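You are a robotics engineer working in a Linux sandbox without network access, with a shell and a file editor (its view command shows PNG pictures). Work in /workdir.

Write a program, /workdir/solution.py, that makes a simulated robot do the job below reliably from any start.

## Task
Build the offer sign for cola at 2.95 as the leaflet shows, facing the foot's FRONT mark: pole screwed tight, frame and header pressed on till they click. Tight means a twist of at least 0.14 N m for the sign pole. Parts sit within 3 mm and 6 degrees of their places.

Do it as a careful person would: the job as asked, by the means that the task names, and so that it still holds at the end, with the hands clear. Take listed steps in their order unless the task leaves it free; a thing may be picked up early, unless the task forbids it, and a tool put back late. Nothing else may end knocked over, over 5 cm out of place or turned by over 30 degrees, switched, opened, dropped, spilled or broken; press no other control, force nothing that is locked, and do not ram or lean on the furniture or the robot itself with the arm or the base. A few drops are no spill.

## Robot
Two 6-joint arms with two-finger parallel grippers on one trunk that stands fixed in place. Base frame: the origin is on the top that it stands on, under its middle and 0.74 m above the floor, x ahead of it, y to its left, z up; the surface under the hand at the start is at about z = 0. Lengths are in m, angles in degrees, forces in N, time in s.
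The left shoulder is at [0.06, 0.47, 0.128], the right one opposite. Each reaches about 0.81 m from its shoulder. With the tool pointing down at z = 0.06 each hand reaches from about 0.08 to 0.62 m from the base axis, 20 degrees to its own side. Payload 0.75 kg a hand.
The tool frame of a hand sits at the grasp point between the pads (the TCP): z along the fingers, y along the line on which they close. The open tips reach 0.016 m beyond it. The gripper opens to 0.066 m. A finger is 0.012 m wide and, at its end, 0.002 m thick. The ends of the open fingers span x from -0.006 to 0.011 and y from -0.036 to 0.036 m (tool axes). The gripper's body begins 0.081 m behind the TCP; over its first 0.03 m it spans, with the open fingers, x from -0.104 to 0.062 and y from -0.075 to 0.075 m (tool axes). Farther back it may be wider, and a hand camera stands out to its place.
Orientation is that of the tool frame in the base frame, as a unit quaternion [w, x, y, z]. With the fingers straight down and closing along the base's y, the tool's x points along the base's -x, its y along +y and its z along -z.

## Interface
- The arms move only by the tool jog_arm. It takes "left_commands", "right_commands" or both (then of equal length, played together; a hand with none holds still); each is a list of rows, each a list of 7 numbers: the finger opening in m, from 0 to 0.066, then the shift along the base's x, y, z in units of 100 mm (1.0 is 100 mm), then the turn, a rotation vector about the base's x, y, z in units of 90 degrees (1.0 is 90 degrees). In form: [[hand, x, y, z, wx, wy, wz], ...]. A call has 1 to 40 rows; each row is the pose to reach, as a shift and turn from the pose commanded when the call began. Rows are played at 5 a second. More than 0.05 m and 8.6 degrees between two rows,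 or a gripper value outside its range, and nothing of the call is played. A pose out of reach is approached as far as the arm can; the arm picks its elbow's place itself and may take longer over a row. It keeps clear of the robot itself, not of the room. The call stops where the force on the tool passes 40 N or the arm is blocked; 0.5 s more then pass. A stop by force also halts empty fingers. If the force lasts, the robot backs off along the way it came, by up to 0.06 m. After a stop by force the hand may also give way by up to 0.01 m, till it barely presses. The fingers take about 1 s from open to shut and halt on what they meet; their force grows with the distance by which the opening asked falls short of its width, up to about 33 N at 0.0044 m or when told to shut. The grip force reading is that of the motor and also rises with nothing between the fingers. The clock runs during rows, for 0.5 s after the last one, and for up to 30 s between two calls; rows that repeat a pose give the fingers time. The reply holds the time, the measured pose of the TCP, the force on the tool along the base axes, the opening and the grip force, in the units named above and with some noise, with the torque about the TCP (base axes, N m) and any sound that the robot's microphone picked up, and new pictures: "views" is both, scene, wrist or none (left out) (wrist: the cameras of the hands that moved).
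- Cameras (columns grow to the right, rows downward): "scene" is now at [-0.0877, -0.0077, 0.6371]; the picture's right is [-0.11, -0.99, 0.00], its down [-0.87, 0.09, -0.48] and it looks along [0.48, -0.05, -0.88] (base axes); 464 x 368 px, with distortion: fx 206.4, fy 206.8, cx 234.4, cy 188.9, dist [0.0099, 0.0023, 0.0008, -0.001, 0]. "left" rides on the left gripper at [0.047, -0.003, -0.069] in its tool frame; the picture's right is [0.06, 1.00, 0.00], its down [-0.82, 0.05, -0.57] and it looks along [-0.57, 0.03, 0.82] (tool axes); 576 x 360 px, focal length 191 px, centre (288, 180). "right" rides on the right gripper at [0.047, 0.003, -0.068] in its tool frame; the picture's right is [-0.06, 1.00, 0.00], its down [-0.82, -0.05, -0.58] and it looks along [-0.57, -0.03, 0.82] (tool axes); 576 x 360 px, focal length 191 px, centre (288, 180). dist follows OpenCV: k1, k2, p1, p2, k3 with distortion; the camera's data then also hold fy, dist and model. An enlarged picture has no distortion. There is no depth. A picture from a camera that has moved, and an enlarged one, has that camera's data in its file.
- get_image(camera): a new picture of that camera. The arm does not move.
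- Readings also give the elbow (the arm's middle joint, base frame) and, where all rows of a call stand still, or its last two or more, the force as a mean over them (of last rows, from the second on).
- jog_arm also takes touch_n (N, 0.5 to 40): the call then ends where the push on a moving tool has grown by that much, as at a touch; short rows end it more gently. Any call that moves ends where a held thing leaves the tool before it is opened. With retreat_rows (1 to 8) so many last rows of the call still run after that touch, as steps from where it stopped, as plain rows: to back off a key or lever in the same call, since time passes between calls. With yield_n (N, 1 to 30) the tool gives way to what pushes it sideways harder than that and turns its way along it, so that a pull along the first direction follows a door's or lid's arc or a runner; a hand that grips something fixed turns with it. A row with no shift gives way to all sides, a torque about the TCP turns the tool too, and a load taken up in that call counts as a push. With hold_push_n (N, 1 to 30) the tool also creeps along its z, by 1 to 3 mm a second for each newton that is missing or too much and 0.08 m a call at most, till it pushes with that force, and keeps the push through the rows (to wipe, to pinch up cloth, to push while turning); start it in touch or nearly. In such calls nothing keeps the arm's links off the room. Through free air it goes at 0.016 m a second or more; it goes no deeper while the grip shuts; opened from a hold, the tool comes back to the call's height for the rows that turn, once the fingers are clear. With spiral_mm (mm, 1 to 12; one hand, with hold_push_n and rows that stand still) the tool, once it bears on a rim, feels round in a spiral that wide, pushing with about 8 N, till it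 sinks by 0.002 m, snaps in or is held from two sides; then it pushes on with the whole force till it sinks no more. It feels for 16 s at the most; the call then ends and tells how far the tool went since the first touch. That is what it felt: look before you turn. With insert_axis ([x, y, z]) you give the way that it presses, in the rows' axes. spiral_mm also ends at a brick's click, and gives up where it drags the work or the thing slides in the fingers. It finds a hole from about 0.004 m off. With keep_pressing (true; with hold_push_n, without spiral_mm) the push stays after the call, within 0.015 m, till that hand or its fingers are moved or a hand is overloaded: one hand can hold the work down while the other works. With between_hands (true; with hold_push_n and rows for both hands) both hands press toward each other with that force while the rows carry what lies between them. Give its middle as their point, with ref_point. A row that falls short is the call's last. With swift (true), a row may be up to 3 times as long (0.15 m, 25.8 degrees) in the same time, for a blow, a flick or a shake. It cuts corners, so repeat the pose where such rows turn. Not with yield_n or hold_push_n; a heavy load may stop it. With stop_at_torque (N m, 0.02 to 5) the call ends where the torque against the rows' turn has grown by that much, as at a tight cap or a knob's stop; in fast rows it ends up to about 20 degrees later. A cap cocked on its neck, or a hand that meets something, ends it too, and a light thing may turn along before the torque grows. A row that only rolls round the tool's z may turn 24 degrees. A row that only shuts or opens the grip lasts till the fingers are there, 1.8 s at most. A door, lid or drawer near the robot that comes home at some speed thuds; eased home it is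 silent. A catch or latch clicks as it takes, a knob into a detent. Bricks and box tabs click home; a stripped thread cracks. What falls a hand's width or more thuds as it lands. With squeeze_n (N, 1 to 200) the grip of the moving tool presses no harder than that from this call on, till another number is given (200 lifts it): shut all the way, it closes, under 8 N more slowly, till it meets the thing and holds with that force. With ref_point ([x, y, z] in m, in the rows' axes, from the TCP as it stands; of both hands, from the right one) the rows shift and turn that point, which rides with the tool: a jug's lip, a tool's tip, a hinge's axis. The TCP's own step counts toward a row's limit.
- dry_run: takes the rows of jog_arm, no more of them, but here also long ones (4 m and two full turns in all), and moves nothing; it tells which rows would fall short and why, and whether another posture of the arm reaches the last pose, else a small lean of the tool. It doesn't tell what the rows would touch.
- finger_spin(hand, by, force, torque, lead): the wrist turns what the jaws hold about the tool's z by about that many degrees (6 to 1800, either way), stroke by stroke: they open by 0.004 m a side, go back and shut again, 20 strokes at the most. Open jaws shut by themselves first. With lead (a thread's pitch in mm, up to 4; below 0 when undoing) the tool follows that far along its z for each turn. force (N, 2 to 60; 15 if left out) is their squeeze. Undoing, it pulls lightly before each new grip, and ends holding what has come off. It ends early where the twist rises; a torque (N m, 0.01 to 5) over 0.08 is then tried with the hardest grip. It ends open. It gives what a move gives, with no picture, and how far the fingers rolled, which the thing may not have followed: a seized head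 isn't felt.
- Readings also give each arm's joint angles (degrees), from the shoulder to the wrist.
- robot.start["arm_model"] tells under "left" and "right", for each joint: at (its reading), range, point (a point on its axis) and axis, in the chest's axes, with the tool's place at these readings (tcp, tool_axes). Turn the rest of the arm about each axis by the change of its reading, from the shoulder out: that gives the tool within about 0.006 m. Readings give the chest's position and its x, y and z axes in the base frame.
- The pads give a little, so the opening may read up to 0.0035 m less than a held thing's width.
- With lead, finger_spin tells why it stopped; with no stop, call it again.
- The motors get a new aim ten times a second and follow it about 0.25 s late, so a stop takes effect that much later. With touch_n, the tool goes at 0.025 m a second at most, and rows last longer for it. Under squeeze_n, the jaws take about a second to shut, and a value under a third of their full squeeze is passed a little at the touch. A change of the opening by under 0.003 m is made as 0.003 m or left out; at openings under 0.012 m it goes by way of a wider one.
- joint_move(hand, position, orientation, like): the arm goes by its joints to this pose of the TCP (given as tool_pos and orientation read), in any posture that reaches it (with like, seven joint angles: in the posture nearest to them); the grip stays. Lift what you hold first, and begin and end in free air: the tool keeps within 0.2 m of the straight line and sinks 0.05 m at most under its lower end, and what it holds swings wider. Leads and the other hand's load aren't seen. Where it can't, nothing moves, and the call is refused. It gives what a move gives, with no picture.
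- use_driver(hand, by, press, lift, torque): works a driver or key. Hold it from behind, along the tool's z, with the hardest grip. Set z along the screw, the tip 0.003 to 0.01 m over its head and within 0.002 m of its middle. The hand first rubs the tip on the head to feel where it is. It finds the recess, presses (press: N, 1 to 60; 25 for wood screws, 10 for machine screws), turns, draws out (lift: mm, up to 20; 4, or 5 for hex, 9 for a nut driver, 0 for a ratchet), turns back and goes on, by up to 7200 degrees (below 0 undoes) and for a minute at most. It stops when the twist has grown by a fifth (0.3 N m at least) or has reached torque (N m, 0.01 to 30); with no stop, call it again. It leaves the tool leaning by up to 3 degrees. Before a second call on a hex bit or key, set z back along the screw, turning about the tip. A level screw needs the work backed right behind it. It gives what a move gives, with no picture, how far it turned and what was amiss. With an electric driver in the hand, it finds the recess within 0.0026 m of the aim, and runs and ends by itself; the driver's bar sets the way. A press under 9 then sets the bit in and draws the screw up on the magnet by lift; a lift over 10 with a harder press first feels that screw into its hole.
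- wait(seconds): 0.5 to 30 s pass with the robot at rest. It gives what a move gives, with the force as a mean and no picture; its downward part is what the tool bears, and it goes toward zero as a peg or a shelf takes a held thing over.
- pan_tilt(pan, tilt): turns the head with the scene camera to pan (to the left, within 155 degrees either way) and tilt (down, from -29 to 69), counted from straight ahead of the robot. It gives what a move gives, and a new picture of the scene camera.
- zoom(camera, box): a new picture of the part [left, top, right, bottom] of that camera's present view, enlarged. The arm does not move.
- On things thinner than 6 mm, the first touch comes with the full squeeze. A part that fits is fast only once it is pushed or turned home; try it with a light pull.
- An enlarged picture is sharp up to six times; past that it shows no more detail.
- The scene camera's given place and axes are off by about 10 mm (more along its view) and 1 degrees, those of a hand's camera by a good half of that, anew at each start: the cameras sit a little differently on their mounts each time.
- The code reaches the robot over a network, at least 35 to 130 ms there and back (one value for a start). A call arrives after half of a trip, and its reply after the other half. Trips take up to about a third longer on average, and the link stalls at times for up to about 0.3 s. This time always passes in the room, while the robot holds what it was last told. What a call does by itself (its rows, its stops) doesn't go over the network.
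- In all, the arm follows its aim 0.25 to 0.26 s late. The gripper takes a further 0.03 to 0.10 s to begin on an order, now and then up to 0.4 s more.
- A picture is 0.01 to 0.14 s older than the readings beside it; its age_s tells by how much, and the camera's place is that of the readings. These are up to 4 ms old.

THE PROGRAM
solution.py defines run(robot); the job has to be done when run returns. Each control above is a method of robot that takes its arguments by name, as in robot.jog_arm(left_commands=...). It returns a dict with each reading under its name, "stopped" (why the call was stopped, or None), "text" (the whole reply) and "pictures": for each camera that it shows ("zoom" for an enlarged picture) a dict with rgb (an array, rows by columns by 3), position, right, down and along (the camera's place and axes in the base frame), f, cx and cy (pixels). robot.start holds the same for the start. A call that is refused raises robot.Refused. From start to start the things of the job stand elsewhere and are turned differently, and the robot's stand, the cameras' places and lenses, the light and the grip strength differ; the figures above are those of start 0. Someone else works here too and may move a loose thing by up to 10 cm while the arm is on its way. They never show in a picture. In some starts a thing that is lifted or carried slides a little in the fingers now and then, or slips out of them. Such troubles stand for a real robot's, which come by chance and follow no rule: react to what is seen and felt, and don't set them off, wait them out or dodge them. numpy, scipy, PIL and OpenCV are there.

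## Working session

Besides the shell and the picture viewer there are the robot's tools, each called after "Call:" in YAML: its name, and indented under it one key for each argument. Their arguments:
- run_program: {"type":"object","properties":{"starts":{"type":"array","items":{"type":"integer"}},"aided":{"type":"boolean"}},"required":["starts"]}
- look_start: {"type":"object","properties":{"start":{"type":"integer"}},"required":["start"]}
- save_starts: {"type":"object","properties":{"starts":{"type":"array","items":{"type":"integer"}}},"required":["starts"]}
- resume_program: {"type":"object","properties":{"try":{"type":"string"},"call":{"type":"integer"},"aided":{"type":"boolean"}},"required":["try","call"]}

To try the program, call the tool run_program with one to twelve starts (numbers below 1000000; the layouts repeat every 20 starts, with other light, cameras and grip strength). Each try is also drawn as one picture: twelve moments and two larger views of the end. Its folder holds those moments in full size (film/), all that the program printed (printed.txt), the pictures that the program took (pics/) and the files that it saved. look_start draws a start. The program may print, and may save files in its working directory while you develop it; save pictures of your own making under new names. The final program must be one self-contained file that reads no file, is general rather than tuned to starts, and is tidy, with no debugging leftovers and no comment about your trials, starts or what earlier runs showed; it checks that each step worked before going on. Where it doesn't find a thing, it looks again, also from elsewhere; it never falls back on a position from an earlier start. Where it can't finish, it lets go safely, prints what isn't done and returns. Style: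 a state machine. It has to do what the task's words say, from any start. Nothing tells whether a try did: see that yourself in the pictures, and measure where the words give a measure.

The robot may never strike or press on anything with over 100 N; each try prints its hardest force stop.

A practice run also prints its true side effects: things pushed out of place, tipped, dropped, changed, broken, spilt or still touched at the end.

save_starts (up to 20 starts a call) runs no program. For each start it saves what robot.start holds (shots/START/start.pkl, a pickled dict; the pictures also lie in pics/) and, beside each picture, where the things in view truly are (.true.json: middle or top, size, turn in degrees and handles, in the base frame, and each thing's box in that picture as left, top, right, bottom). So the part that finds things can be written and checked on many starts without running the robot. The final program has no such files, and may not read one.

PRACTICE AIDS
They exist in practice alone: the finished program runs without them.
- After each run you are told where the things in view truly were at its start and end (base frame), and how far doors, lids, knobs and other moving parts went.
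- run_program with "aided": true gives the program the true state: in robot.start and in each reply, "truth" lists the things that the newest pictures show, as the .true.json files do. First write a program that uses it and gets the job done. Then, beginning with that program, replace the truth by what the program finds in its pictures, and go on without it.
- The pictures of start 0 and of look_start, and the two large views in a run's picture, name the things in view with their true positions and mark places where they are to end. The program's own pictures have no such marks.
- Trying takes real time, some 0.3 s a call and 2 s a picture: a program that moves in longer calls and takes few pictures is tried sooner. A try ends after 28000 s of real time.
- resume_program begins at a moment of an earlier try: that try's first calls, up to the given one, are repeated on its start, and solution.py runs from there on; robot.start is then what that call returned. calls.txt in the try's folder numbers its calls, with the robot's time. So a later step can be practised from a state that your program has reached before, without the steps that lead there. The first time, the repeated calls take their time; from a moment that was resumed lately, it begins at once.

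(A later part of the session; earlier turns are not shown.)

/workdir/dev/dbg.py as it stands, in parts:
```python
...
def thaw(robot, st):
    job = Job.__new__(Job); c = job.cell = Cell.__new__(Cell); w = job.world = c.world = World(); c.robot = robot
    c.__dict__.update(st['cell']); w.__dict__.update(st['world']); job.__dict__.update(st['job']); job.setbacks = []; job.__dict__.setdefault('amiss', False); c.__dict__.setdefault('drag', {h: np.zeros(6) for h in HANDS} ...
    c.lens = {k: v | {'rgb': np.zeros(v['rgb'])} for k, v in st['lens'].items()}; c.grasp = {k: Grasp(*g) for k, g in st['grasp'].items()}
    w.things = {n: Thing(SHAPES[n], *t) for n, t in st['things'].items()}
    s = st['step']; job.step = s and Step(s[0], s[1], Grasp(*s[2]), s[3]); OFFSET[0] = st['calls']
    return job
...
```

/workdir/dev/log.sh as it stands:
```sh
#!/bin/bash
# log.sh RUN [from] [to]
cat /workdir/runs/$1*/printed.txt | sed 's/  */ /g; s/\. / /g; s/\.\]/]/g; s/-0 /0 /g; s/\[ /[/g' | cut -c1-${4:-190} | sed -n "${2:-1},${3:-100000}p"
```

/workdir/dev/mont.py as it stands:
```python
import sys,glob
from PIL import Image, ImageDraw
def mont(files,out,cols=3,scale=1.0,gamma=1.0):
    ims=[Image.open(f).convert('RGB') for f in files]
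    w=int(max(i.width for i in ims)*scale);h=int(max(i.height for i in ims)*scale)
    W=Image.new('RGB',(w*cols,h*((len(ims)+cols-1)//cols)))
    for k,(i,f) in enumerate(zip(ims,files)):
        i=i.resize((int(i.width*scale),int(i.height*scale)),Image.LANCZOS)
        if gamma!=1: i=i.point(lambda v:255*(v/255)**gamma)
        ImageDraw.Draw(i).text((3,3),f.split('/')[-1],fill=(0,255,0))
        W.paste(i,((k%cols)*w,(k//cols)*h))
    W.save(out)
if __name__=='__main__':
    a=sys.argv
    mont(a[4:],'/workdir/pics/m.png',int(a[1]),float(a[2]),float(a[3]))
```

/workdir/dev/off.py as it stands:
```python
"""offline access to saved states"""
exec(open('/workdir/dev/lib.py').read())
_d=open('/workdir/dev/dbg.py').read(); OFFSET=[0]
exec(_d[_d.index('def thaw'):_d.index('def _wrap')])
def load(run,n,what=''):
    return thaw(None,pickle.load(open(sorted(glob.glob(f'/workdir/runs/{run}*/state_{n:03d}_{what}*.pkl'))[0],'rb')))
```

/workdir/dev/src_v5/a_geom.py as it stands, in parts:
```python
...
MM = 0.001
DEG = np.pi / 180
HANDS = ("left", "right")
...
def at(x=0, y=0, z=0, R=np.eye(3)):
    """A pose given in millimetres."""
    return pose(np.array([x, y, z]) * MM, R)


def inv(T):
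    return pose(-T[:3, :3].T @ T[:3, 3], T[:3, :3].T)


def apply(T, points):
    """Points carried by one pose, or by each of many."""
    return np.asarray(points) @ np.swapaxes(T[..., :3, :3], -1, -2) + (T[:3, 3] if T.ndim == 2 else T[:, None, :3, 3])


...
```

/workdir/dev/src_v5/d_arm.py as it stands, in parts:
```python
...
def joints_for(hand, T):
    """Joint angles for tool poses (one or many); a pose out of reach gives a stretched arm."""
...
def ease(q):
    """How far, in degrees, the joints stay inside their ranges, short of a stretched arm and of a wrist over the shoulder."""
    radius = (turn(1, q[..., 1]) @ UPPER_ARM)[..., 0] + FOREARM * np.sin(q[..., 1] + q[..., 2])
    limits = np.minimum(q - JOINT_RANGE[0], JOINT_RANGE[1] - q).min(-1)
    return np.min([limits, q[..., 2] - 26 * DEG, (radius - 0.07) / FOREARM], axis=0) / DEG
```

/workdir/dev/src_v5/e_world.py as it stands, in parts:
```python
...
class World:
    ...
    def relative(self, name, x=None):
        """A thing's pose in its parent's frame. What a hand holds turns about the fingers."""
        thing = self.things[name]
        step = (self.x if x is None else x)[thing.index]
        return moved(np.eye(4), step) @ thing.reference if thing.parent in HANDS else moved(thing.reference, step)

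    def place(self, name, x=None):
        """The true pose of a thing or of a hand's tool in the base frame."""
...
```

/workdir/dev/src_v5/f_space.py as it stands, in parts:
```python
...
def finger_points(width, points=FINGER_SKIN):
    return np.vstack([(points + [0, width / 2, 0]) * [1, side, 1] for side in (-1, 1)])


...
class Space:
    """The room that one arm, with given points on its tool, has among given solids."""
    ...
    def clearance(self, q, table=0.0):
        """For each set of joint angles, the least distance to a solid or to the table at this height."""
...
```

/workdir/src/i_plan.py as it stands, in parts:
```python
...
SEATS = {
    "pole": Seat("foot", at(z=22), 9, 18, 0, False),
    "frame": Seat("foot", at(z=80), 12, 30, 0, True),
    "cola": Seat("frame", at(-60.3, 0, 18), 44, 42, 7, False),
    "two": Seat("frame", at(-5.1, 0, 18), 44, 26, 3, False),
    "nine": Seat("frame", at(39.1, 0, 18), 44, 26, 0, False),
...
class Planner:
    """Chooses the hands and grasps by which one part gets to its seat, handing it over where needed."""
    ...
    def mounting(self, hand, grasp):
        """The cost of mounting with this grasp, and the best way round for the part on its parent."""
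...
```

Call:
run_program:
  starts: [47,44,51]

```text
start 47: the program ran to its end; ended at 1381 s after 715 calls; force stops 0; side effects: none; picture: runs/032_start47/film.png
truly, at the start (base frame, m): sign foot middle [0.322, -0.061, 0.016], turned 36.0 degrees; cola tile middle [0.459, -0.259, 0.043], turned -110.0 degrees; number two tile middle [0.375, -0.326, 0.043], turned -110.0 degrees; number nine tile middle [0.331, -0.286, 0.043], turned -110.0 degrees; number five tile middle [0.412, -0.228, 0.043], turned -110.0 degrees; sign pole middle [0.203, 0.084, 0.013], turned -136.0 degrees; price frame middle [0.325, 0.2, 0.042], turned -90.0 degrees; sign header middle [0.418, 0.182, 0.008], turned -67.0 degrees; number seven tile middle [0.393, -0.277, 0.043], turned -110.0 degrees; number three tile middle [0.352, -0.23, 0.043], turned -110.0 degrees; tea tile middle [0.431, -0.334, 0.043], turned -110.0 degrees; tile holder middle [0.393, -0.277, 0.011], turned -110.0 degrees; leaflet middle [0.654, -0.041, 0.133], turned -91.0 degrees
truly, at the end (base frame, m): sign foot middle [0.321, -0.063, 0.016], turned 36.0 degrees; cola tile middle [0.272, -0.098, 0.131], turned 35.0 degrees; number two tile middle [0.317, -0.067, 0.131], turned 36.0 degrees; number nine tile middle [0.352, -0.041, 0.131], turned 36.0 degrees; number five tile middle [0.383, -0.019, 0.131], turned 36.0 degrees; sign pole middle [0.321, -0.063, 0.055], turned -170.0 degrees; price frame middle [0.321, -0.063, 0.123], turned 36.0 degrees; sign header middle [0.321, -0.063, 0.176], turned 35.0 degrees; tea tile middle [0.424, -0.338, 0.043], turned -110.0 degrees; number seven tile middle [0.387, -0.282, 0.043], turned -110.0 degrees; tile holder middle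 [0.387, -0.282, 0.011], turned -110.0 degrees; number three tile middle [0.346, -0.235, 0.043], turned -110.0 degrees
6 -0.4 -0.1  0. ]
    #682 MISPLACED [ 2.7  3.  58.4  1.7 -1.2  0.7] in hand [-0.3 -0.9 -2.   1.2  0.   0.3]
    #684 arrive right: [-0.3 -1.3 -0. ] [-0.2  0.5 -2.3  0.2  0.3  0.1]
    #687 arrive right: [-2.6 -2.  -3.4] [0.3 1.1 0.6] [ 0.   0.3  1.4 -0.   0.1  0.4]
    #690 right sees foot: q 1.17 off [ 0.3  0.5  0.7  0.1 -0.  -0.1] chi 0 
    #690 right sees frame: q 0.82 off [ 0.2 -0.2  0.   0.1  0.1  0. ] chi 1 
    #690 right sees header: q 0.82 off [ 0.5  0.3 -1.2  0.4  0.  -0. ] chi 2 
    #693 left sees foot: q 0.00 off [0. 0. 0. 0. 0. 0.] chi 0 REJECTED
    #693 left sees frame: q 0.84 off [-0.9  0.4  0.3 -0.  -0.  -0. ] chi 2 
    #693 left sees header: q 0.79 off [ 1.  -0.5  0.8  0.4 -0.2  0. ] chi 2 
      frame on foot [-0.  -0.   0.6 -0.4 -0.1  0. ]
    #693 MISPLACED [-0.   0.5 15.3  0.1 -0.2  0.3] in hand [ 0.5 -0.9 -1.9  1.5  0.4  0.4]
      there? True [-0.   0.5  0.3  0.1 -0.2  0.3]
    #695 arrive right: [0.3 0.6 0.2] [-0.3 -0.2 -2.2 -0.   0.1  0. ]
    #696 push -6: off [-1.6  0.7  1.2  0.2  0.2 -0.5] F [0.3, 1.8, 12.5]
    #699 right sees foot: q 1.18 off [-0.5  0.2  0.3  0.   0.  -0.1] chi 0 
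    #699 right sees frame: q 0.92 off [ 0.   0.  -0.1 -0.  -0.   0.2] chi 0 
    #699 right sees header: q 0.81 off [ 0.  -0.6 -0.2  0.4 -0.5 -0. ] chi 9 
    #702 left sees foot: q 0.00 off [0. 0. 0. 0. 0. 0.] chi 0 REJECTED
    #702 left sees frame: q 0.83 off [-0.2  0.6  0.1  0.  -0.1 -0.1] chi 2 
    #702 left sees header: q 1.00 off [ 0.5 -0.1  0.6 -0.2  0.3  0.1] chi 1 
      frame on foot [-0.  -0.   0.6 -0.4 -0.1  0.1]
    #702 MISPLACED [-0.5  0.8  1.5  0.3 -0.  -0.4] in hand [ 0.5 -0.7 -2.   1.4  0.5  0.4]
== press header #702 t=1355.9 cpu=149 
    #704 jog_arm t=1360.5 stopped=None | heard: snap
    #704 push -12: off [-0.8  0.5  0.5  0.3  0.2 -0.1] F [3.8, 6.3, 15.6]
== check header #707 t=1365.6 cpu=149 
    #710 right sees foot: q 1.17 off [ 1.1 -0.1 -0.4 -0.1 -0.1 -0. ] chi 0 
    #710 right sees frame: q 0.00 off [0. 0. 0. 0. 0. 0.] chi 0 REJECTED
    #710 right sees header: q 0.96 off [-0.9 -0.1 -0.6 -0.  -0.4 -0.2] chi 1 
    #713 left sees foot: q 0.00 off [0. 0. 0. 0. 0. 0.] chi 0 REJECTED
    #713 left sees frame: q 0.83 off [-0.2 -0.2  0.2 -0.  -0.   0.1] chi 2 
    #713 left sees header: q 0.96 off [ 0.2  0.   1.  -0.1  0.1  0.1] chi 1 
      frame on foot [-0.  -0.   0.6 -0.4 -0.1  0.1]
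    #713 MISPLACED [ 0.   0.3  0.6 -0.3  0.  -0.1]  [ 0.   0.3  0.6 -0.3  0.  -0.1]
== finish  #713 t=1368.7 cpu=151 
The sign is built.

start 44: the program ran to its end; ended at 929 s after 543 calls; force stops 0; side effects: none; picture: runs/032_start44/film.png
truly, at the start (base frame, m): sign foot middle [0.222, 0.062, 0.016], turned -104.0 degrees; cola tile middle [0.258, -0.166, 0.043], turned -66.0 degrees; number two tile middle [0.246, -0.273, 0.043], turned -66.0 degrees; number nine tile middle [0.187, -0.275, 0.043], turned -66.0 degrees; number five tile middle [0.203, -0.178, 0.043], turned -66.0 degrees; sign pole middle [0.189, 0.22, 0.013], turned -60.0 degrees; price frame middle [0.302, 0.277, 0.042], turned -84.0 degrees; sign header middle [0.384, 0.297, 0.019], turned -73.0 degrees; tea tile middle [0.291, -0.239, 0.043], turned -66.0 degrees; number seven tile middle [0.225, -0.225, 0.043], turned -66.0 degrees; leaflet middle [0.567, 0.152, 0.133], turned -97.0 degrees; number three tile middle [0.162, -0.221, 0.043], turned -66.0 degrees; tile holder middle [0.225, -0.225, 0.011], turned -66.0 degrees
truly, at the end (base frame, m): sign foot middle [0.219, 0.065, 0.016], turned -106.0 degrees; cola tile middle [0.235, 0.123, 0.131], turned -106.0 degrees; number two tile middle [0.22, 0.07, 0.131], turned -105.0 degrees; number nine tile middle [0.208, 0.028, 0.131], turned -106.0 degrees; number five tile middle [0.198, -0.009, 0.131], turned -105.0 degrees; sign pole middle [0.219, 0.065, 0.055], turned 164.0 degrees; price frame middle [0.219, 0.065, 0.123], turned -106.0 degrees; sign header middle [0.219, 0.065, 0.176], turned -106.0 degrees; tea tile middle [0.284, -0.245, 0.043], turned -66.0 degrees; number seven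 tile middle [0.217, -0.231, 0.043], turned -66.0 degrees; tile holder middle [0.219, -0.23, 0.011], turned -66.0 degrees; number three tile middle [0.155, -0.226, 0.043], turned -66.0 degrees; leaflet middle [0.567, 0.152, 0.133], turned -97.0 degrees
 left: [ 0.4  0.6 -0.2] [ 0.2 -0.7 -1.7] [-0.7  1.  -2.3] [-0.3  0.3  0.8  0.1  0.3  0.2]
    #514 arrive left: [-0.2 -1.3  0.5] [-0.3 -1.5 -2. ] [0.  2.  0.1] [-0.3  0.1  0.6 -0.   0.1  0.1]
    #517 left sees foot: q 0.98 off [-0.9 -0.6 -1.6  0.1  0.1 -0.2] chi 2 
    #517 left sees frame: q 0.00 off [0. 0. 0. 0. 0. 0.] chi 0 REJECTED
    #517 left sees header: q 0.96 off [ 0.2  0.7 -1.4 -0.1  0.1  0. ] chi 1 
    #520 right sees foot: q 0.00 off [0. 0. 0. 0. 0. 0.] chi 0 REJECTED
    #520 right sees frame: q 0.85 off [ 0.  -0.5 -0.1  0.1  0.1 -0.1] chi 4 
    #520 right sees header: q 0.91 off [-2.4 -0.8  0.3 -0.1 -0.3  0.3] chi 12 
      frame on foot [ 0.  -0.2  0.2  0.1  0.   0.1]
    #520 MISPLACED [ 0.8 -0.1 15.5  0.3  0.1  0.6] in hand [ 1.3  0.1 -1.4 -0.   0.3 -0.1]
      there? True [ 0.8 -0.1  0.5  0.3  0.1  0.6]
    #522 arrive left: [ 0.1 -0.5  1.8] [ 0.6 -0.3  0.9 -0.3  0.1 -0.1]
    #523 push -6: off [ 1.3  0.   1.4 -0.2 -0.1 -0.1] F [2.3, -3.6, 15.1]
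    #526 left sees foot: q 0.99 off [ 0.9 -0.2 -0.5  0.  -0.1 -0.2] chi 1 
    #526 left sees frame: q 0.00 off [0. 0. 0. 0. 0. 0.] chi 0 REJECTED
    #526 left sees header: q 0.94 off [ 0.5  1.3 -0.9 -0.   0.1  0. ] chi 2 
    #529 right sees foot: q 0.00 off [0. 0. 0. 0. 0. 0.] chi 0 REJECTED
    #529 right sees frame: q 0.85 off [-0.7  0.1  0.   0.1  0.1 -0.2] chi 1 
    #529 right sees header: q 1.17 off [-0.9  0.   0.4 -0.2  0.2  0.3] chi 3 
      frame on foot [ 0.  -0.2  0.2  0.1  0.  -0.3]
    #529 MISPLACED [-0.3  0.6  1.5  0.1 -0.3  0.5] in hand [ 1.   0.1 -1.3 -0.1  0.3 -0.2]
== press header #529 t=905.7 cpu=116 
    #531 push -12: off [ 0.6  0.6  1.5 -0.3  0.   0.2] F [3.6, -5.5, 16.3]
    #532 jog_arm t=911.5 stopped=None | heard: snap
    #532 push -17: off [ 0.9 -0.2  0.6 -0.3 -0.1  0.3] F [4.9, -10.1, 21.1]
== check header #535 t=916.5 cpu=116 
    #538 left sees foot: q 1.17 off [-0.5  0.3 -0.2  0.1  0.1 -0. ] chi 0 
    #538 left sees frame: q 0.01 off [ 0. -0.  0.  0.  0.  0.] chi 0 REJECTED
    #538 left sees header: q 0.98 off [ 1.2  0.3 -0.2 -0.1  0.5  0.3] chi 3 
    #541 right sees foot: q 0.00 off [0. 0. 0. 0. 0. 0.] chi 0 REJECTED
    #541 right sees frame: q 0.83 off [-0.4  0.  -0.   0.2  0.1  0.1] chi 2 
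    #541 right sees header: q 1.20 off [-0.3  0.2  0.8  0.   0.2  0.2] chi 1 
      frame on foot [ 0.  -0.2  0.2  0.1  0.  -0.2]
    #541 MISPLACED [-0.   0.4  0.7 -0.4 -0.1  0.2]  [-0.   0.4  0.7 -0.4 -0.1  0.2]
== finish  #541 t=919.5 cpu=117 
The sign is built.

start 51: the program ran to its end; ended at 1021 s after 591 calls; force stops 0; side effects: none; picture: runs/032_start51/film.png
truly, at the start (base frame, m): sign foot middle [0.322, -0.021, 0.016], turned -115.0 degrees; cola tile middle [0.388, -0.25, 0.043], turned -98.0 degrees; number two tile middle [0.32, -0.333, 0.043], turned -98.0 degrees; number nine tile middle [0.269, -0.304, 0.043], turned -98.0 degrees; number five tile middle [0.335, -0.23, 0.043], turned -98.0 degrees; sign pole middle [0.286, 0.137, 0.013], turned 125.0 degrees; price frame middle [0.269, 0.279, 0.008], turned 98.0 degrees; sign header middle [0.424, 0.214, 0.019], turned -83.0 degrees; number seven tile middle [0.328, -0.282, 0.043], turned -98.0 degrees; number three tile middle [0.277, -0.244, 0.043], turned -98.0 degrees; tea tile middle [0.376, -0.329, 0.043], turned -98.0 degrees; tile holder middle [0.328, -0.282, 0.011], turned -98.0 degrees; leaflet middle [0.604, -0.091, 0.133], turned -90.0 degrees
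truly, at the end (base frame, m): sign foot middle [0.268, 0.017, 0.016], turned -120.0 degrees; cola tile middle [0.298, 0.069, 0.131], turned -121.0 degrees; number two tile middle [0.27, 0.021, 0.131], turned -121.0 degrees; number nine tile middle [0.248, -0.017, 0.131], turned -120.0 degrees; number five tile middle [0.228, -0.05, 0.131], turned -120.0 degrees; sign pole middle [0.268, 0.017, 0.055], turned -31.0 degrees; price frame middle [0.268, 0.017, 0.123], turned -120.0 degrees; sign header middle [0.268, 0.017, 0.176], turned -120.0 degrees; tea tile middle [0.365, -0.333, 0.043], turned -98.0 degrees; number seven tile middle [0.316, -0.286, 0.043], turned -98.0 degrees; tile holder middle [0.316, -0.286, 0.011], turned -98.0 degrees; number three tile middle [0.266, -0.249, 0.043], turned -98.0 degrees
4 
      frame on foot [ 0.  -0.3  0.8  0.1 -0.   0.1]
    #560 MISPLACED [ 3.6  9.1 53.4  0.3 -0.1  0.3] in hand [-0.1 -0.  -1.7  0.3  0.3 -0.3]
    #563 arrive left: [ 0.5  0.5 -8.4] [-0.6  0.5 -5.6] [-0.1  0.4 -2.5 -0.4  0.5  0. ]
    #564 arrive left: [-0.4 -0.2  0.8  0.1 -0.   0.2]
    #567 left sees foot: q 1.18 off [-0.5 -0.6 -0.8 -0.   0.1 -0.1] chi 1 
    #567 left sees frame: q 0.00 off [0. 0. 0. 0. 0. 0.] chi 0 REJECTED
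    #567 left sees header: q 0.97 off [ 0.4  0.5 -1.3 -0.1  0.1 -0.1] chi 1 
    #570 right sees foot: q 0.00 off [0. 0. 0. 0. 0. 0.] chi 0 REJECTED
    #570 right sees frame: q 0.87 off [ 0.1  0.  -0.3  0.1  0.1 -0.1] chi 4 
    #570 right sees header: q 0.93 off [-1.2 -0.5  0.3 -0.2 -0.1  0.2] chi 3 
      frame on foot [-0.  -0.3  0.8  0.1 -0.   0.1]
    #570 MISPLACED [ 0.  -0.8 15.8  0.2  0.1  0.3] in hand [ 0.4 -0.1 -1.2  0.4  0.4 -0.3]
      there? True [ 0.  -0.8  0.8  0.2  0.1  0.3]
    #571 arrive left: [-0.5 -0.3 -2.1 -0.2  0.   0.2]
    #572 push -6: off [-0.   0.8  0.9 -0.3 -0.1  0.1] F [3.0, -5.0, 12.7]
    #575 left sees foot: q 1.18 off [-0.1  0.  -0.1  0.   0.  -0.1] chi 0 
    #575 left sees frame: q 0.00 off [0. 0. 0. 0. 0. 0.] chi 0 REJECTED
    #575 left sees header: q 0.96 off [ 0.6  0.9 -1.1 -0.1  0.1 -0. ] chi 2 
    #578 right sees foot: q 0.00 off [0. 0. 0. 0. 0. 0.] chi 0 REJECTED
    #578 right sees frame: q 0.87 off [-0.   0.2 -0.2  0.1  0.   0. ] chi 1 
    #578 right sees header: q 1.11 off [-0.7 -0.2  0.3 -0.1  0.1  0.1] chi 1 
      frame on foot [-0.  -0.3  0.8  0.1 -0.  -0. ]
    #578 MISPLACED [-0.4 -0.5  1.   0.2 -0.2  0.1] in hand [ 0.2 -0.1 -1.1  0.3  0.5 -0.3]
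== press header #578 t=998.1 cpu=137 
    #580 jog_arm t=1003.1 stopped=None | heard: snap
    #580 push -12: off [-0.5  0.3  0.1 -0.2 -0.2  0.1] F [5.6, -10.2, 15.0]
== check header #583 t=1008.1 cpu=137 
    #586 left sees foot: q 1.18 off [-0.1  0.4  0.2  0.   0.   0.1] chi 0 
    #586 left sees frame: q 0.00 off [0. 0. 0. 0. 0. 0.] chi 0 REJECTED
    #586 left sees header: q 0.99 off [ 0.5  0.2 -0.7 -0.1  0.2  0. ] chi 0 
    #589 right sees foot: q 0.00 off [0. 0. 0. 0. 0. 0.] chi 0 REJECTED
    #589 right sees frame: q 0.86 off [-0.8  0.2  0.1  0.1  0.  -0.1] chi 2 
    #589 right sees header: q 1.15 off [-0.1  0.2  0.8  0.   0.1  0.1] chi 1 
      frame on foot [-0.  -0.3  0.8  0.1 -0.  -0.1]
    #589 MISPLACED [-0.1  0.2  0.6 -0.2 -0.1  0.2]  [-0.1  0.2  0.6 -0.2 -0.1  0.2]
== finish  #589 t=1011.1 cpu=138 
The sign is built.
```

```bash
cd /workdir && python3 dev/sum.py 032 | cut -c1-700; bash dev/log.sh 032_start51 1 100000 150 | grep -n "sees foot\|examined foot\|^==\|Setback" | grep -v "q 0.00" | head -40
```

```text
===== 032_start44 arrivals 36 tries 129 of 7: 7 
 pole#23l p0:z0.5/3N p-3:z0.3/8N 
 frame#149l p-6:z0.2/12N snap p-12:z0.2/17N 
 cola#204l p0:z-0.7/3N p-3:z-0.5/9N 
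 two#269r p0:z-0.9/1N p-3:z-0.3/10N 
 nine#335r p0:z-0.2/1N p-3:z0.4/4N 
 five#417r p0:z0.5/3N p-3:z0.3/3N 
 header#479l p-6:z1.4/15N p-12:z1.5/16N snap p-17:z0.6/21N t=919.5 {The sign is built.}
===== 032_start47 arrivals 40 tries 148 of 7: 8 
 pole#68r p0:z-0.1/3N p-3:z-0.2/7N 
 frame#191l HO HO HO p-6:z0.4/14N p-12:z1.3/17N p-17:z1.3/20N p-22:z1.2/26N snap p-27:z0.3/28N 
 cola#323r p0:z-1.5/2N p-3:z-0.1/3N 
 two#388r p0:z-1/2N p-3:z2.1/2N 
 nine#449r p0:z1.6/1N p-3:z0.1/1N 
 five#516r p0:z-0.5/2N p-3:z1.9/-2N 
 header#598l HO {Setback in hand_over: the header is not where it was.} RECOVER#629 HO {Setback in hand_over: the header is not where it was.} RECOVER#648 HO p-6:z1.2/12N snap p-12:z0.5/16N t=1368.7 {The sign is built.}
===== 032_start51 arrivals 38 tries 89 of 7: 0 
 pole#23l HO {Setback in mount: the foot is not where it was.} RECOVER#74 p0:z-0.1/5N p-3:z-0.2/4N 
 frame#173l HO HO HO p-6:z0.7/14N snap p-12:z0.7/17N 
 cola#303r p0:z-1.4/1N p-3:z-0.3/8N 
 two#358r p0:z-5.6/2N p-3:z0.4/-0N 
 nine#417r p0:z-1/1N p-3:z-0.2/5N 
 five#479r p0:z0.6/2N p-3:z-0.1/4N 
 header#536l p-6:z0.9/13N snap p-12:z0.1/15N t=1011.1 {The sign is built.}
3:== survey pole #4 t=2.5 cpu=1 
4: #9 scene sees foot: q 1.18 off [0 0 -11.6 -0.1 0.8 0 ] chi 1 
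5: examined foot by scene: best 1.18 next 0.69 at [319.1 -25 -11.7] z [0 0 1]
16:== pick pole #23 t=8.1 cpu=33 left pad [0 0 9] z [1 0 0] x [0 0 1] open 49
26:== hand_over pole #40 t=73.6 cpu=40 right pad [0 0 44] z [0 0 -1] x [-0.9 -0.5 0 ] open 42
36:== mount pole #61 t=117.6 cpu=46 right pad [1.1 0.6 43.1] z [0 0 -1] x [-0.9 -0.5 0 ] open 42
37: #68 right sees foot: q 0.09 off [22 -1.6 0.7 0 -1.5 -1.7] chi 6 REJECTED
39: #71 left sees foot: q 0.48 off [-9.6 -8.4 -7.6 0.2 2.2 1.3] chi 5 REJECTED
41: #74 scene sees foot: q 0.19 off [-8.4 11.4 -0.3 0 0 0 ] chi 8 REJECTED
43:Setback in mount: the foot is not where it was.
44:== recover pole #74 t=144.4 cpu=52 
45:== survey pole #79 t=164.0 cpu=52 
46: #81 scene sees foot: q 1.17 off [0 0 0.6 0 0 0 ] chi 0 
47: examined foot by scene: best 1.17 next 0.71 at [275.2 6.1 0.6] z [0 0 1]
48:== mount pole #81 t=164.0 cpu=55 right pad [0.8 0.4 43.1] z [0 0 -1] x [-0.9 -0.5 0 ] open 42
49: #87 right sees foot: q 0.97 off [0.7 -1.3 0.4 -0.7 -0.1 -3.2] chi 1 
51: #90 left sees foot: q 0.84 off [1.1 -0.9 -0.7 -0.3 0 2.9] chi 3 
56: #96 right sees foot: q 0.97 off [0.8 -0.2 0.9 0 -0.1 0 ] chi 1 
58: #99 left sees foot: q 0.84 off [0 -0.5 -0.1 0 0 0.1] chi 1 
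64: #105 right sees foot: q 0.98 off [0.4 -0.5 0.5 0 0 0 ] chi 1 
66: #108 left sees foot: q 0.85 off [-0.3 -0.5 -0.1 0 0 0.1] chi 1 
69:== press pole #108 t=212.7 cpu=63 
71:== screw pole #113 t=220.1 cpu=63 
72: #118 left sees foot: q 1.17 off [0.4 2.3 -1.7 0.5 0.1 0.2] chi 1 
73: #121 left sees foot: q 1.13 off [-0.3 -0.3 0 -0.2 0.1 0 ] chi 0 
77: #131 left sees foot: q 1.06 off [-2.7 3.7 -0.1 0.2 0.2 -1.8] chi 3 
81: #140 left sees foot: q 1.07 off [-2 2.1 -0.1 -0.1 0 -1.3] chi 2 
85: #149 left sees foot: q 1.06 off [-2.3 2.2 0 0 0.1 -1.4] chi 2 
90: #158 left sees foot: q 1.09 off [-2.1 2.5 -0.3 0.2 0 -1.6] chi 2 
95:== check pole #164 t=328.3 cpu=65 
96: #169 left sees foot: q 1.10 off [0.7 -0.6 0.8 -0.3 -0.3 0.3] chi 0 
98: #172 right sees foot: q 0.94 off [-2.9 4.2 5.4 0.4 0.3 -1.5] chi 3 
101:== pick frame #173 t=344.5 cpu=67 left pad [-65 14.2 9 ] z [0 -1 0] x [1 0 0] open 38
111:== hand_over frame #188 t=369.6 cpu=69 right pad [0 0 14] z [-0.2 0 -1 ] x [-1 0 0.2] open 44
121:== hand_over frame #208 t=400.9 cpu=71 left pad [-65 14.2 9 ] z [0 -1 0] x [1 0 0] open 38
131:== hand_over frame #231 t=443.3 cpu=73 right pad [0 0 14] z [-0.2 0 -1 ] x [-1 0 0.2] open 44
144:== mount frame #262 t=505.8 cpu=75 right pad [0.8 0 13.1] z [-0.2 0 -1 ] x [-1 0 0.2] open 44
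145: #269 right sees foot: q 0.98 off [2 -2.1 0.7 0 -0.1 0.2] chi 0 
147: #272 left sees foot: q 1.17 off [-0.2 -0.8 3.4 -0.3 -0.3 0 ] chi 1 
152: #279 right sees foot: q 0.98 off [0.2 0.1 0.3 0 0 -0.1] chi 0 
```

```bash
cd /workdir && export OMP_NUM_THREADS=1 OPENBLAS_NUM_THREADS=1 && cat > /tmp/t.py <<'EOF'
exec(open('/workdir/dev/off.py').read())
for run,n in (('032_start51',208),('032_start51',262)):
    j=load(run,n,'choose'); c=j.cell; w=j.world; p=Planner(c,'frame'); hand=w.things['frame'].parent
    g=c.grasp[hand]._replace(T=inv(w.relative('frame')))
    print(hand,apply(g.T,[.002,0,.008])*1e3,g.T[:3,2],p.mounting(hand,g)[0],[round(p.mounting(hand,k)[0],1) for k in p.grasps if k.mounts])
    T=w.place('foot')@SEATS['frame'].T@g.T; q=joints_for(hand,T)
    for op in (g.opening,g.width-MM): print(op,Space(hand,finger_points(op),p.solids).clearance(q,-MM),ease(q))
EOF
python3 /tmp/t.py; bash dev/log.sh 032_start47 1 100000 150 | awk '/== pick header/{f=1} /== mount header/{f=0} f' | grep -v "there?" | sed -n 8,40p
```

```text
right [-0.055 -0.027 12.419] [-0.172 -0.013 -0.985] inf [inf, inf, np.float64(2.6), np.float64(0.9), np.float64(0.9), inf]
0.044 [0.011] -2.4060448603923894
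0.023 [0.003] -2.4060448603923894
 #614 left sees header: q 1.12 off [0.5 -0.3 0.1 -0.2 0 -0.5] chi 1 
== hand_over header #614 t=1161.3 cpu=131 right pad [0 0 27] z [0.3 0 -1 ] x [1 0 0.3] open 36
 #618 left sees header: q 1.01 off [0.4 0.1 -0.1 0 0 0 ] chi 0 
 #622 right sees header: q 0.82 off [0.3 2.2 2.1 1 0.2 -0.2] chi 1 
 #625 right sees header: q 0.55 off [2.4 -1.4 0.7 -0.1 -0.1 -0.2] chi 2 
 #627 arrive right: [-1.6 2.2 0.3] [-1.1 0.5 -1.2 0 0.1 0.1]
 #629 right sees header: q 0.46 off [1.1 -0.3 0.4 0 -0.4 -0.4] chi 1 REJECTED
Setback in hand_over: the header is not where it was.
== recover header #629 t=1196.0 cpu=133 
== survey header #633 t=1213.2 cpu=133 
== hand_over header #633 t=1213.2 cpu=133 right pad [0 0 27] z [0.3 0 -1 ] x [1 0 0.3] open 36
 #636 left sees header: q 1.01 off [0 -0.3 -0.1 0 -0.1 0.2] chi 0 
 #640 right sees header: q 0.85 off [1.1 -0.3 0.8 0.7 0.2 -0.1] chi 1 
 #643 right sees header: q 0.61 off [2 -1.2 0.6 -0.4 -0.2 -0.2] chi 3 
 #646 arrive right: [1.9 2.9 0 ] [1.4 1.4 0.8] [-0.8 0.5 -0.5 0 0 0.3]
 #648 right sees header: q 0.48 off [0 1.5 1.3 0.4 -0.6 -0.4] chi 5 REJECTED
Setback in hand_over: the header is not where it was.
== recover header #648 t=1245.1 cpu=135 
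== survey header #652 t=1262.7 cpu=135 
== hand_over header #652 t=1262.7 cpu=135 right pad [0 0 27] z [0.3 0 -1 ] x [1 0 0.3] open 36
 #655 left sees header: q 0.75 off [0 -0.1 0.2 0 0 0.2] chi 0 
 #659 right sees header: q 0.88 off [-2.6 1.2 -1.1 0.1 0.1 0.3] chi 1 
 #662 right sees header: q 0.86 off [-1.6 1.5 0.1 0.5 0.1 0.2] chi 3 
 #664 arrive right: [1.1 4.5 0.7] [0.2 0.8 1.4 -0.6 -0.1 -0.2]
 #666 right sees header: q 0.73 off [-0.4 1.2 -0.2 0.2 0.2 0.2] chi 1 
 #668 right shut on 15.1 force 32.5
 #672 right sees header: q 0.57 off [-1.4 -0.1 1.3 1 1.3 1.4] chi 4 Traceback (most recent call last):
  File "/tmp/t.py", line 3, in <module>
    j=load(run,n,'choose'); c=j.cell; w=j.world; p=Planner(c,'frame'); hand=w.things['frame'].parent
  File "<string>", line 6, in load
IndexError: list index out of range
```

```bash
cd /workdir && export OMP_NUM_THREADS=1 OPENBLAS_NUM_THREADS=1 && cat > /tmp/t.py <<'EOF'
exec(open('/workdir/dev/off.py').read())
for run,n in (('032_start51',208),('032_start51',261),('032_start47',0)):
  for f in sorted(glob.glob(f'/workdir/runs/{run}/state_*choose_frame.pkl')):
    j=thaw(None,pickle.load(open(f,'rb'))); c=j.cell; w=j.world; p=Planner(c,'frame'); hand=w.things['frame'].parent
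    if hand not in HANDS: continue
    g=c.grasp[hand]._replace(T=inv(w.relative('frame')))
    if not g.mounts: continue
    T=w.place('foot')@SEATS['frame'].T@g.T
    print(f[-32:],hand,g.T[:3,2],p.mounting(hand,g)[0],[round(float(p.mounting(hand,k)[0]),1) for k in p.grasps if k.mounts])
    print((joints_for(hand,np.array([T, T @ at(z=-45), at(z=57) @ T]))/DEG).round(), w.x[w.zero[hand]]/DEG)
EOF
python3 /tmp/t.py; python3 dev/mont.py 2 1.0 1.0 runs/032_start47/fit_62[259]*header.jpg runs/032_start47/fit_648*header.jpg
```

```text
art51/state_208_choose_frame.pkl right [-0.172 -0.013 -0.985] inf [inf, inf, 2.6, 0.9, 0.9, inf]
[[  67.   30.   72.   -1.   68. -174.]
 [  67.   27.   69.   -1.   75. -174.]
 [  67.   28.   64.   -1.   78. -175.]] [ 0.149 -0.001 -0.63   1.885 -1.339 -4.027]
art51/state_261_choose_frame.pkl right [-0.172 -0.001 -0.985] 2.870325255649434 [inf, inf, 2.6, 0.9, 0.9, inf]
[[  68.   30.   72.   -1.   68. -173.]
 [  68.   27.   69.   -1.   75. -173.]
 [  68.   28.   64.   -1.   78. -173.]] [ 0.153 -0.024 -0.752  1.424 -1.275 -4.009]
art51/state_208_choose_frame.pkl right [-0.172 -0.013 -0.985] inf [inf, inf, 2.6, 0.9, 0.9, inf]
[[  67.   30.   72.   -1.   68. -174.]
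 [  67.   27.   69.   -1.   75. -174.]
 [  67.   28.   64.   -1.   78. -175.]] [ 0.149 -0.001 -0.63   1.885 -1.339 -4.027]
art51/state_261_choose_frame.pkl right [-0.172 -0.001 -0.985] 2.870325255649434 [inf, inf, 2.6, 0.9, 0.9, inf]
[[  68.   30.   72.   -1.   68. -173.]
 [  68.   27.   69.   -1.   75. -173.]
 [  68.   28.   64.   -1.   78. -173.]] [ 0.153 -0.024 -0.752  1.424 -1.275 -4.009]
art47/state_228_choose_frame.pkl right [-0.185  0.002 -0.983] 13.051240051668167 [0.5, 0.8, 1.0, 0.6, 1.2, 0.8]
[[ 56.  36.  62.   4.  92.  20.]
 [ 55.  37.  51.   4. 101.  20.]
 [ 56.  35.  52.   4. 102.  21.]] [-0.621 -0.271  0.228  1.062  0.874  1.928]
art47/state_271_choose_frame.pkl right [-0.002 -0.005 -1.   ] 0.9179331579057664 [0.5, 0.8, 1.0, 0.6, 1.2, 0.8]
[[58. 28. 75. -0. 77. 21.]
 [58. 26. 68. -0. 85. 21.]
 [58. 26. 66. -0. 87. 21.]] [-0.602 -0.443  0.199  0.97   1.32   1.673]
```

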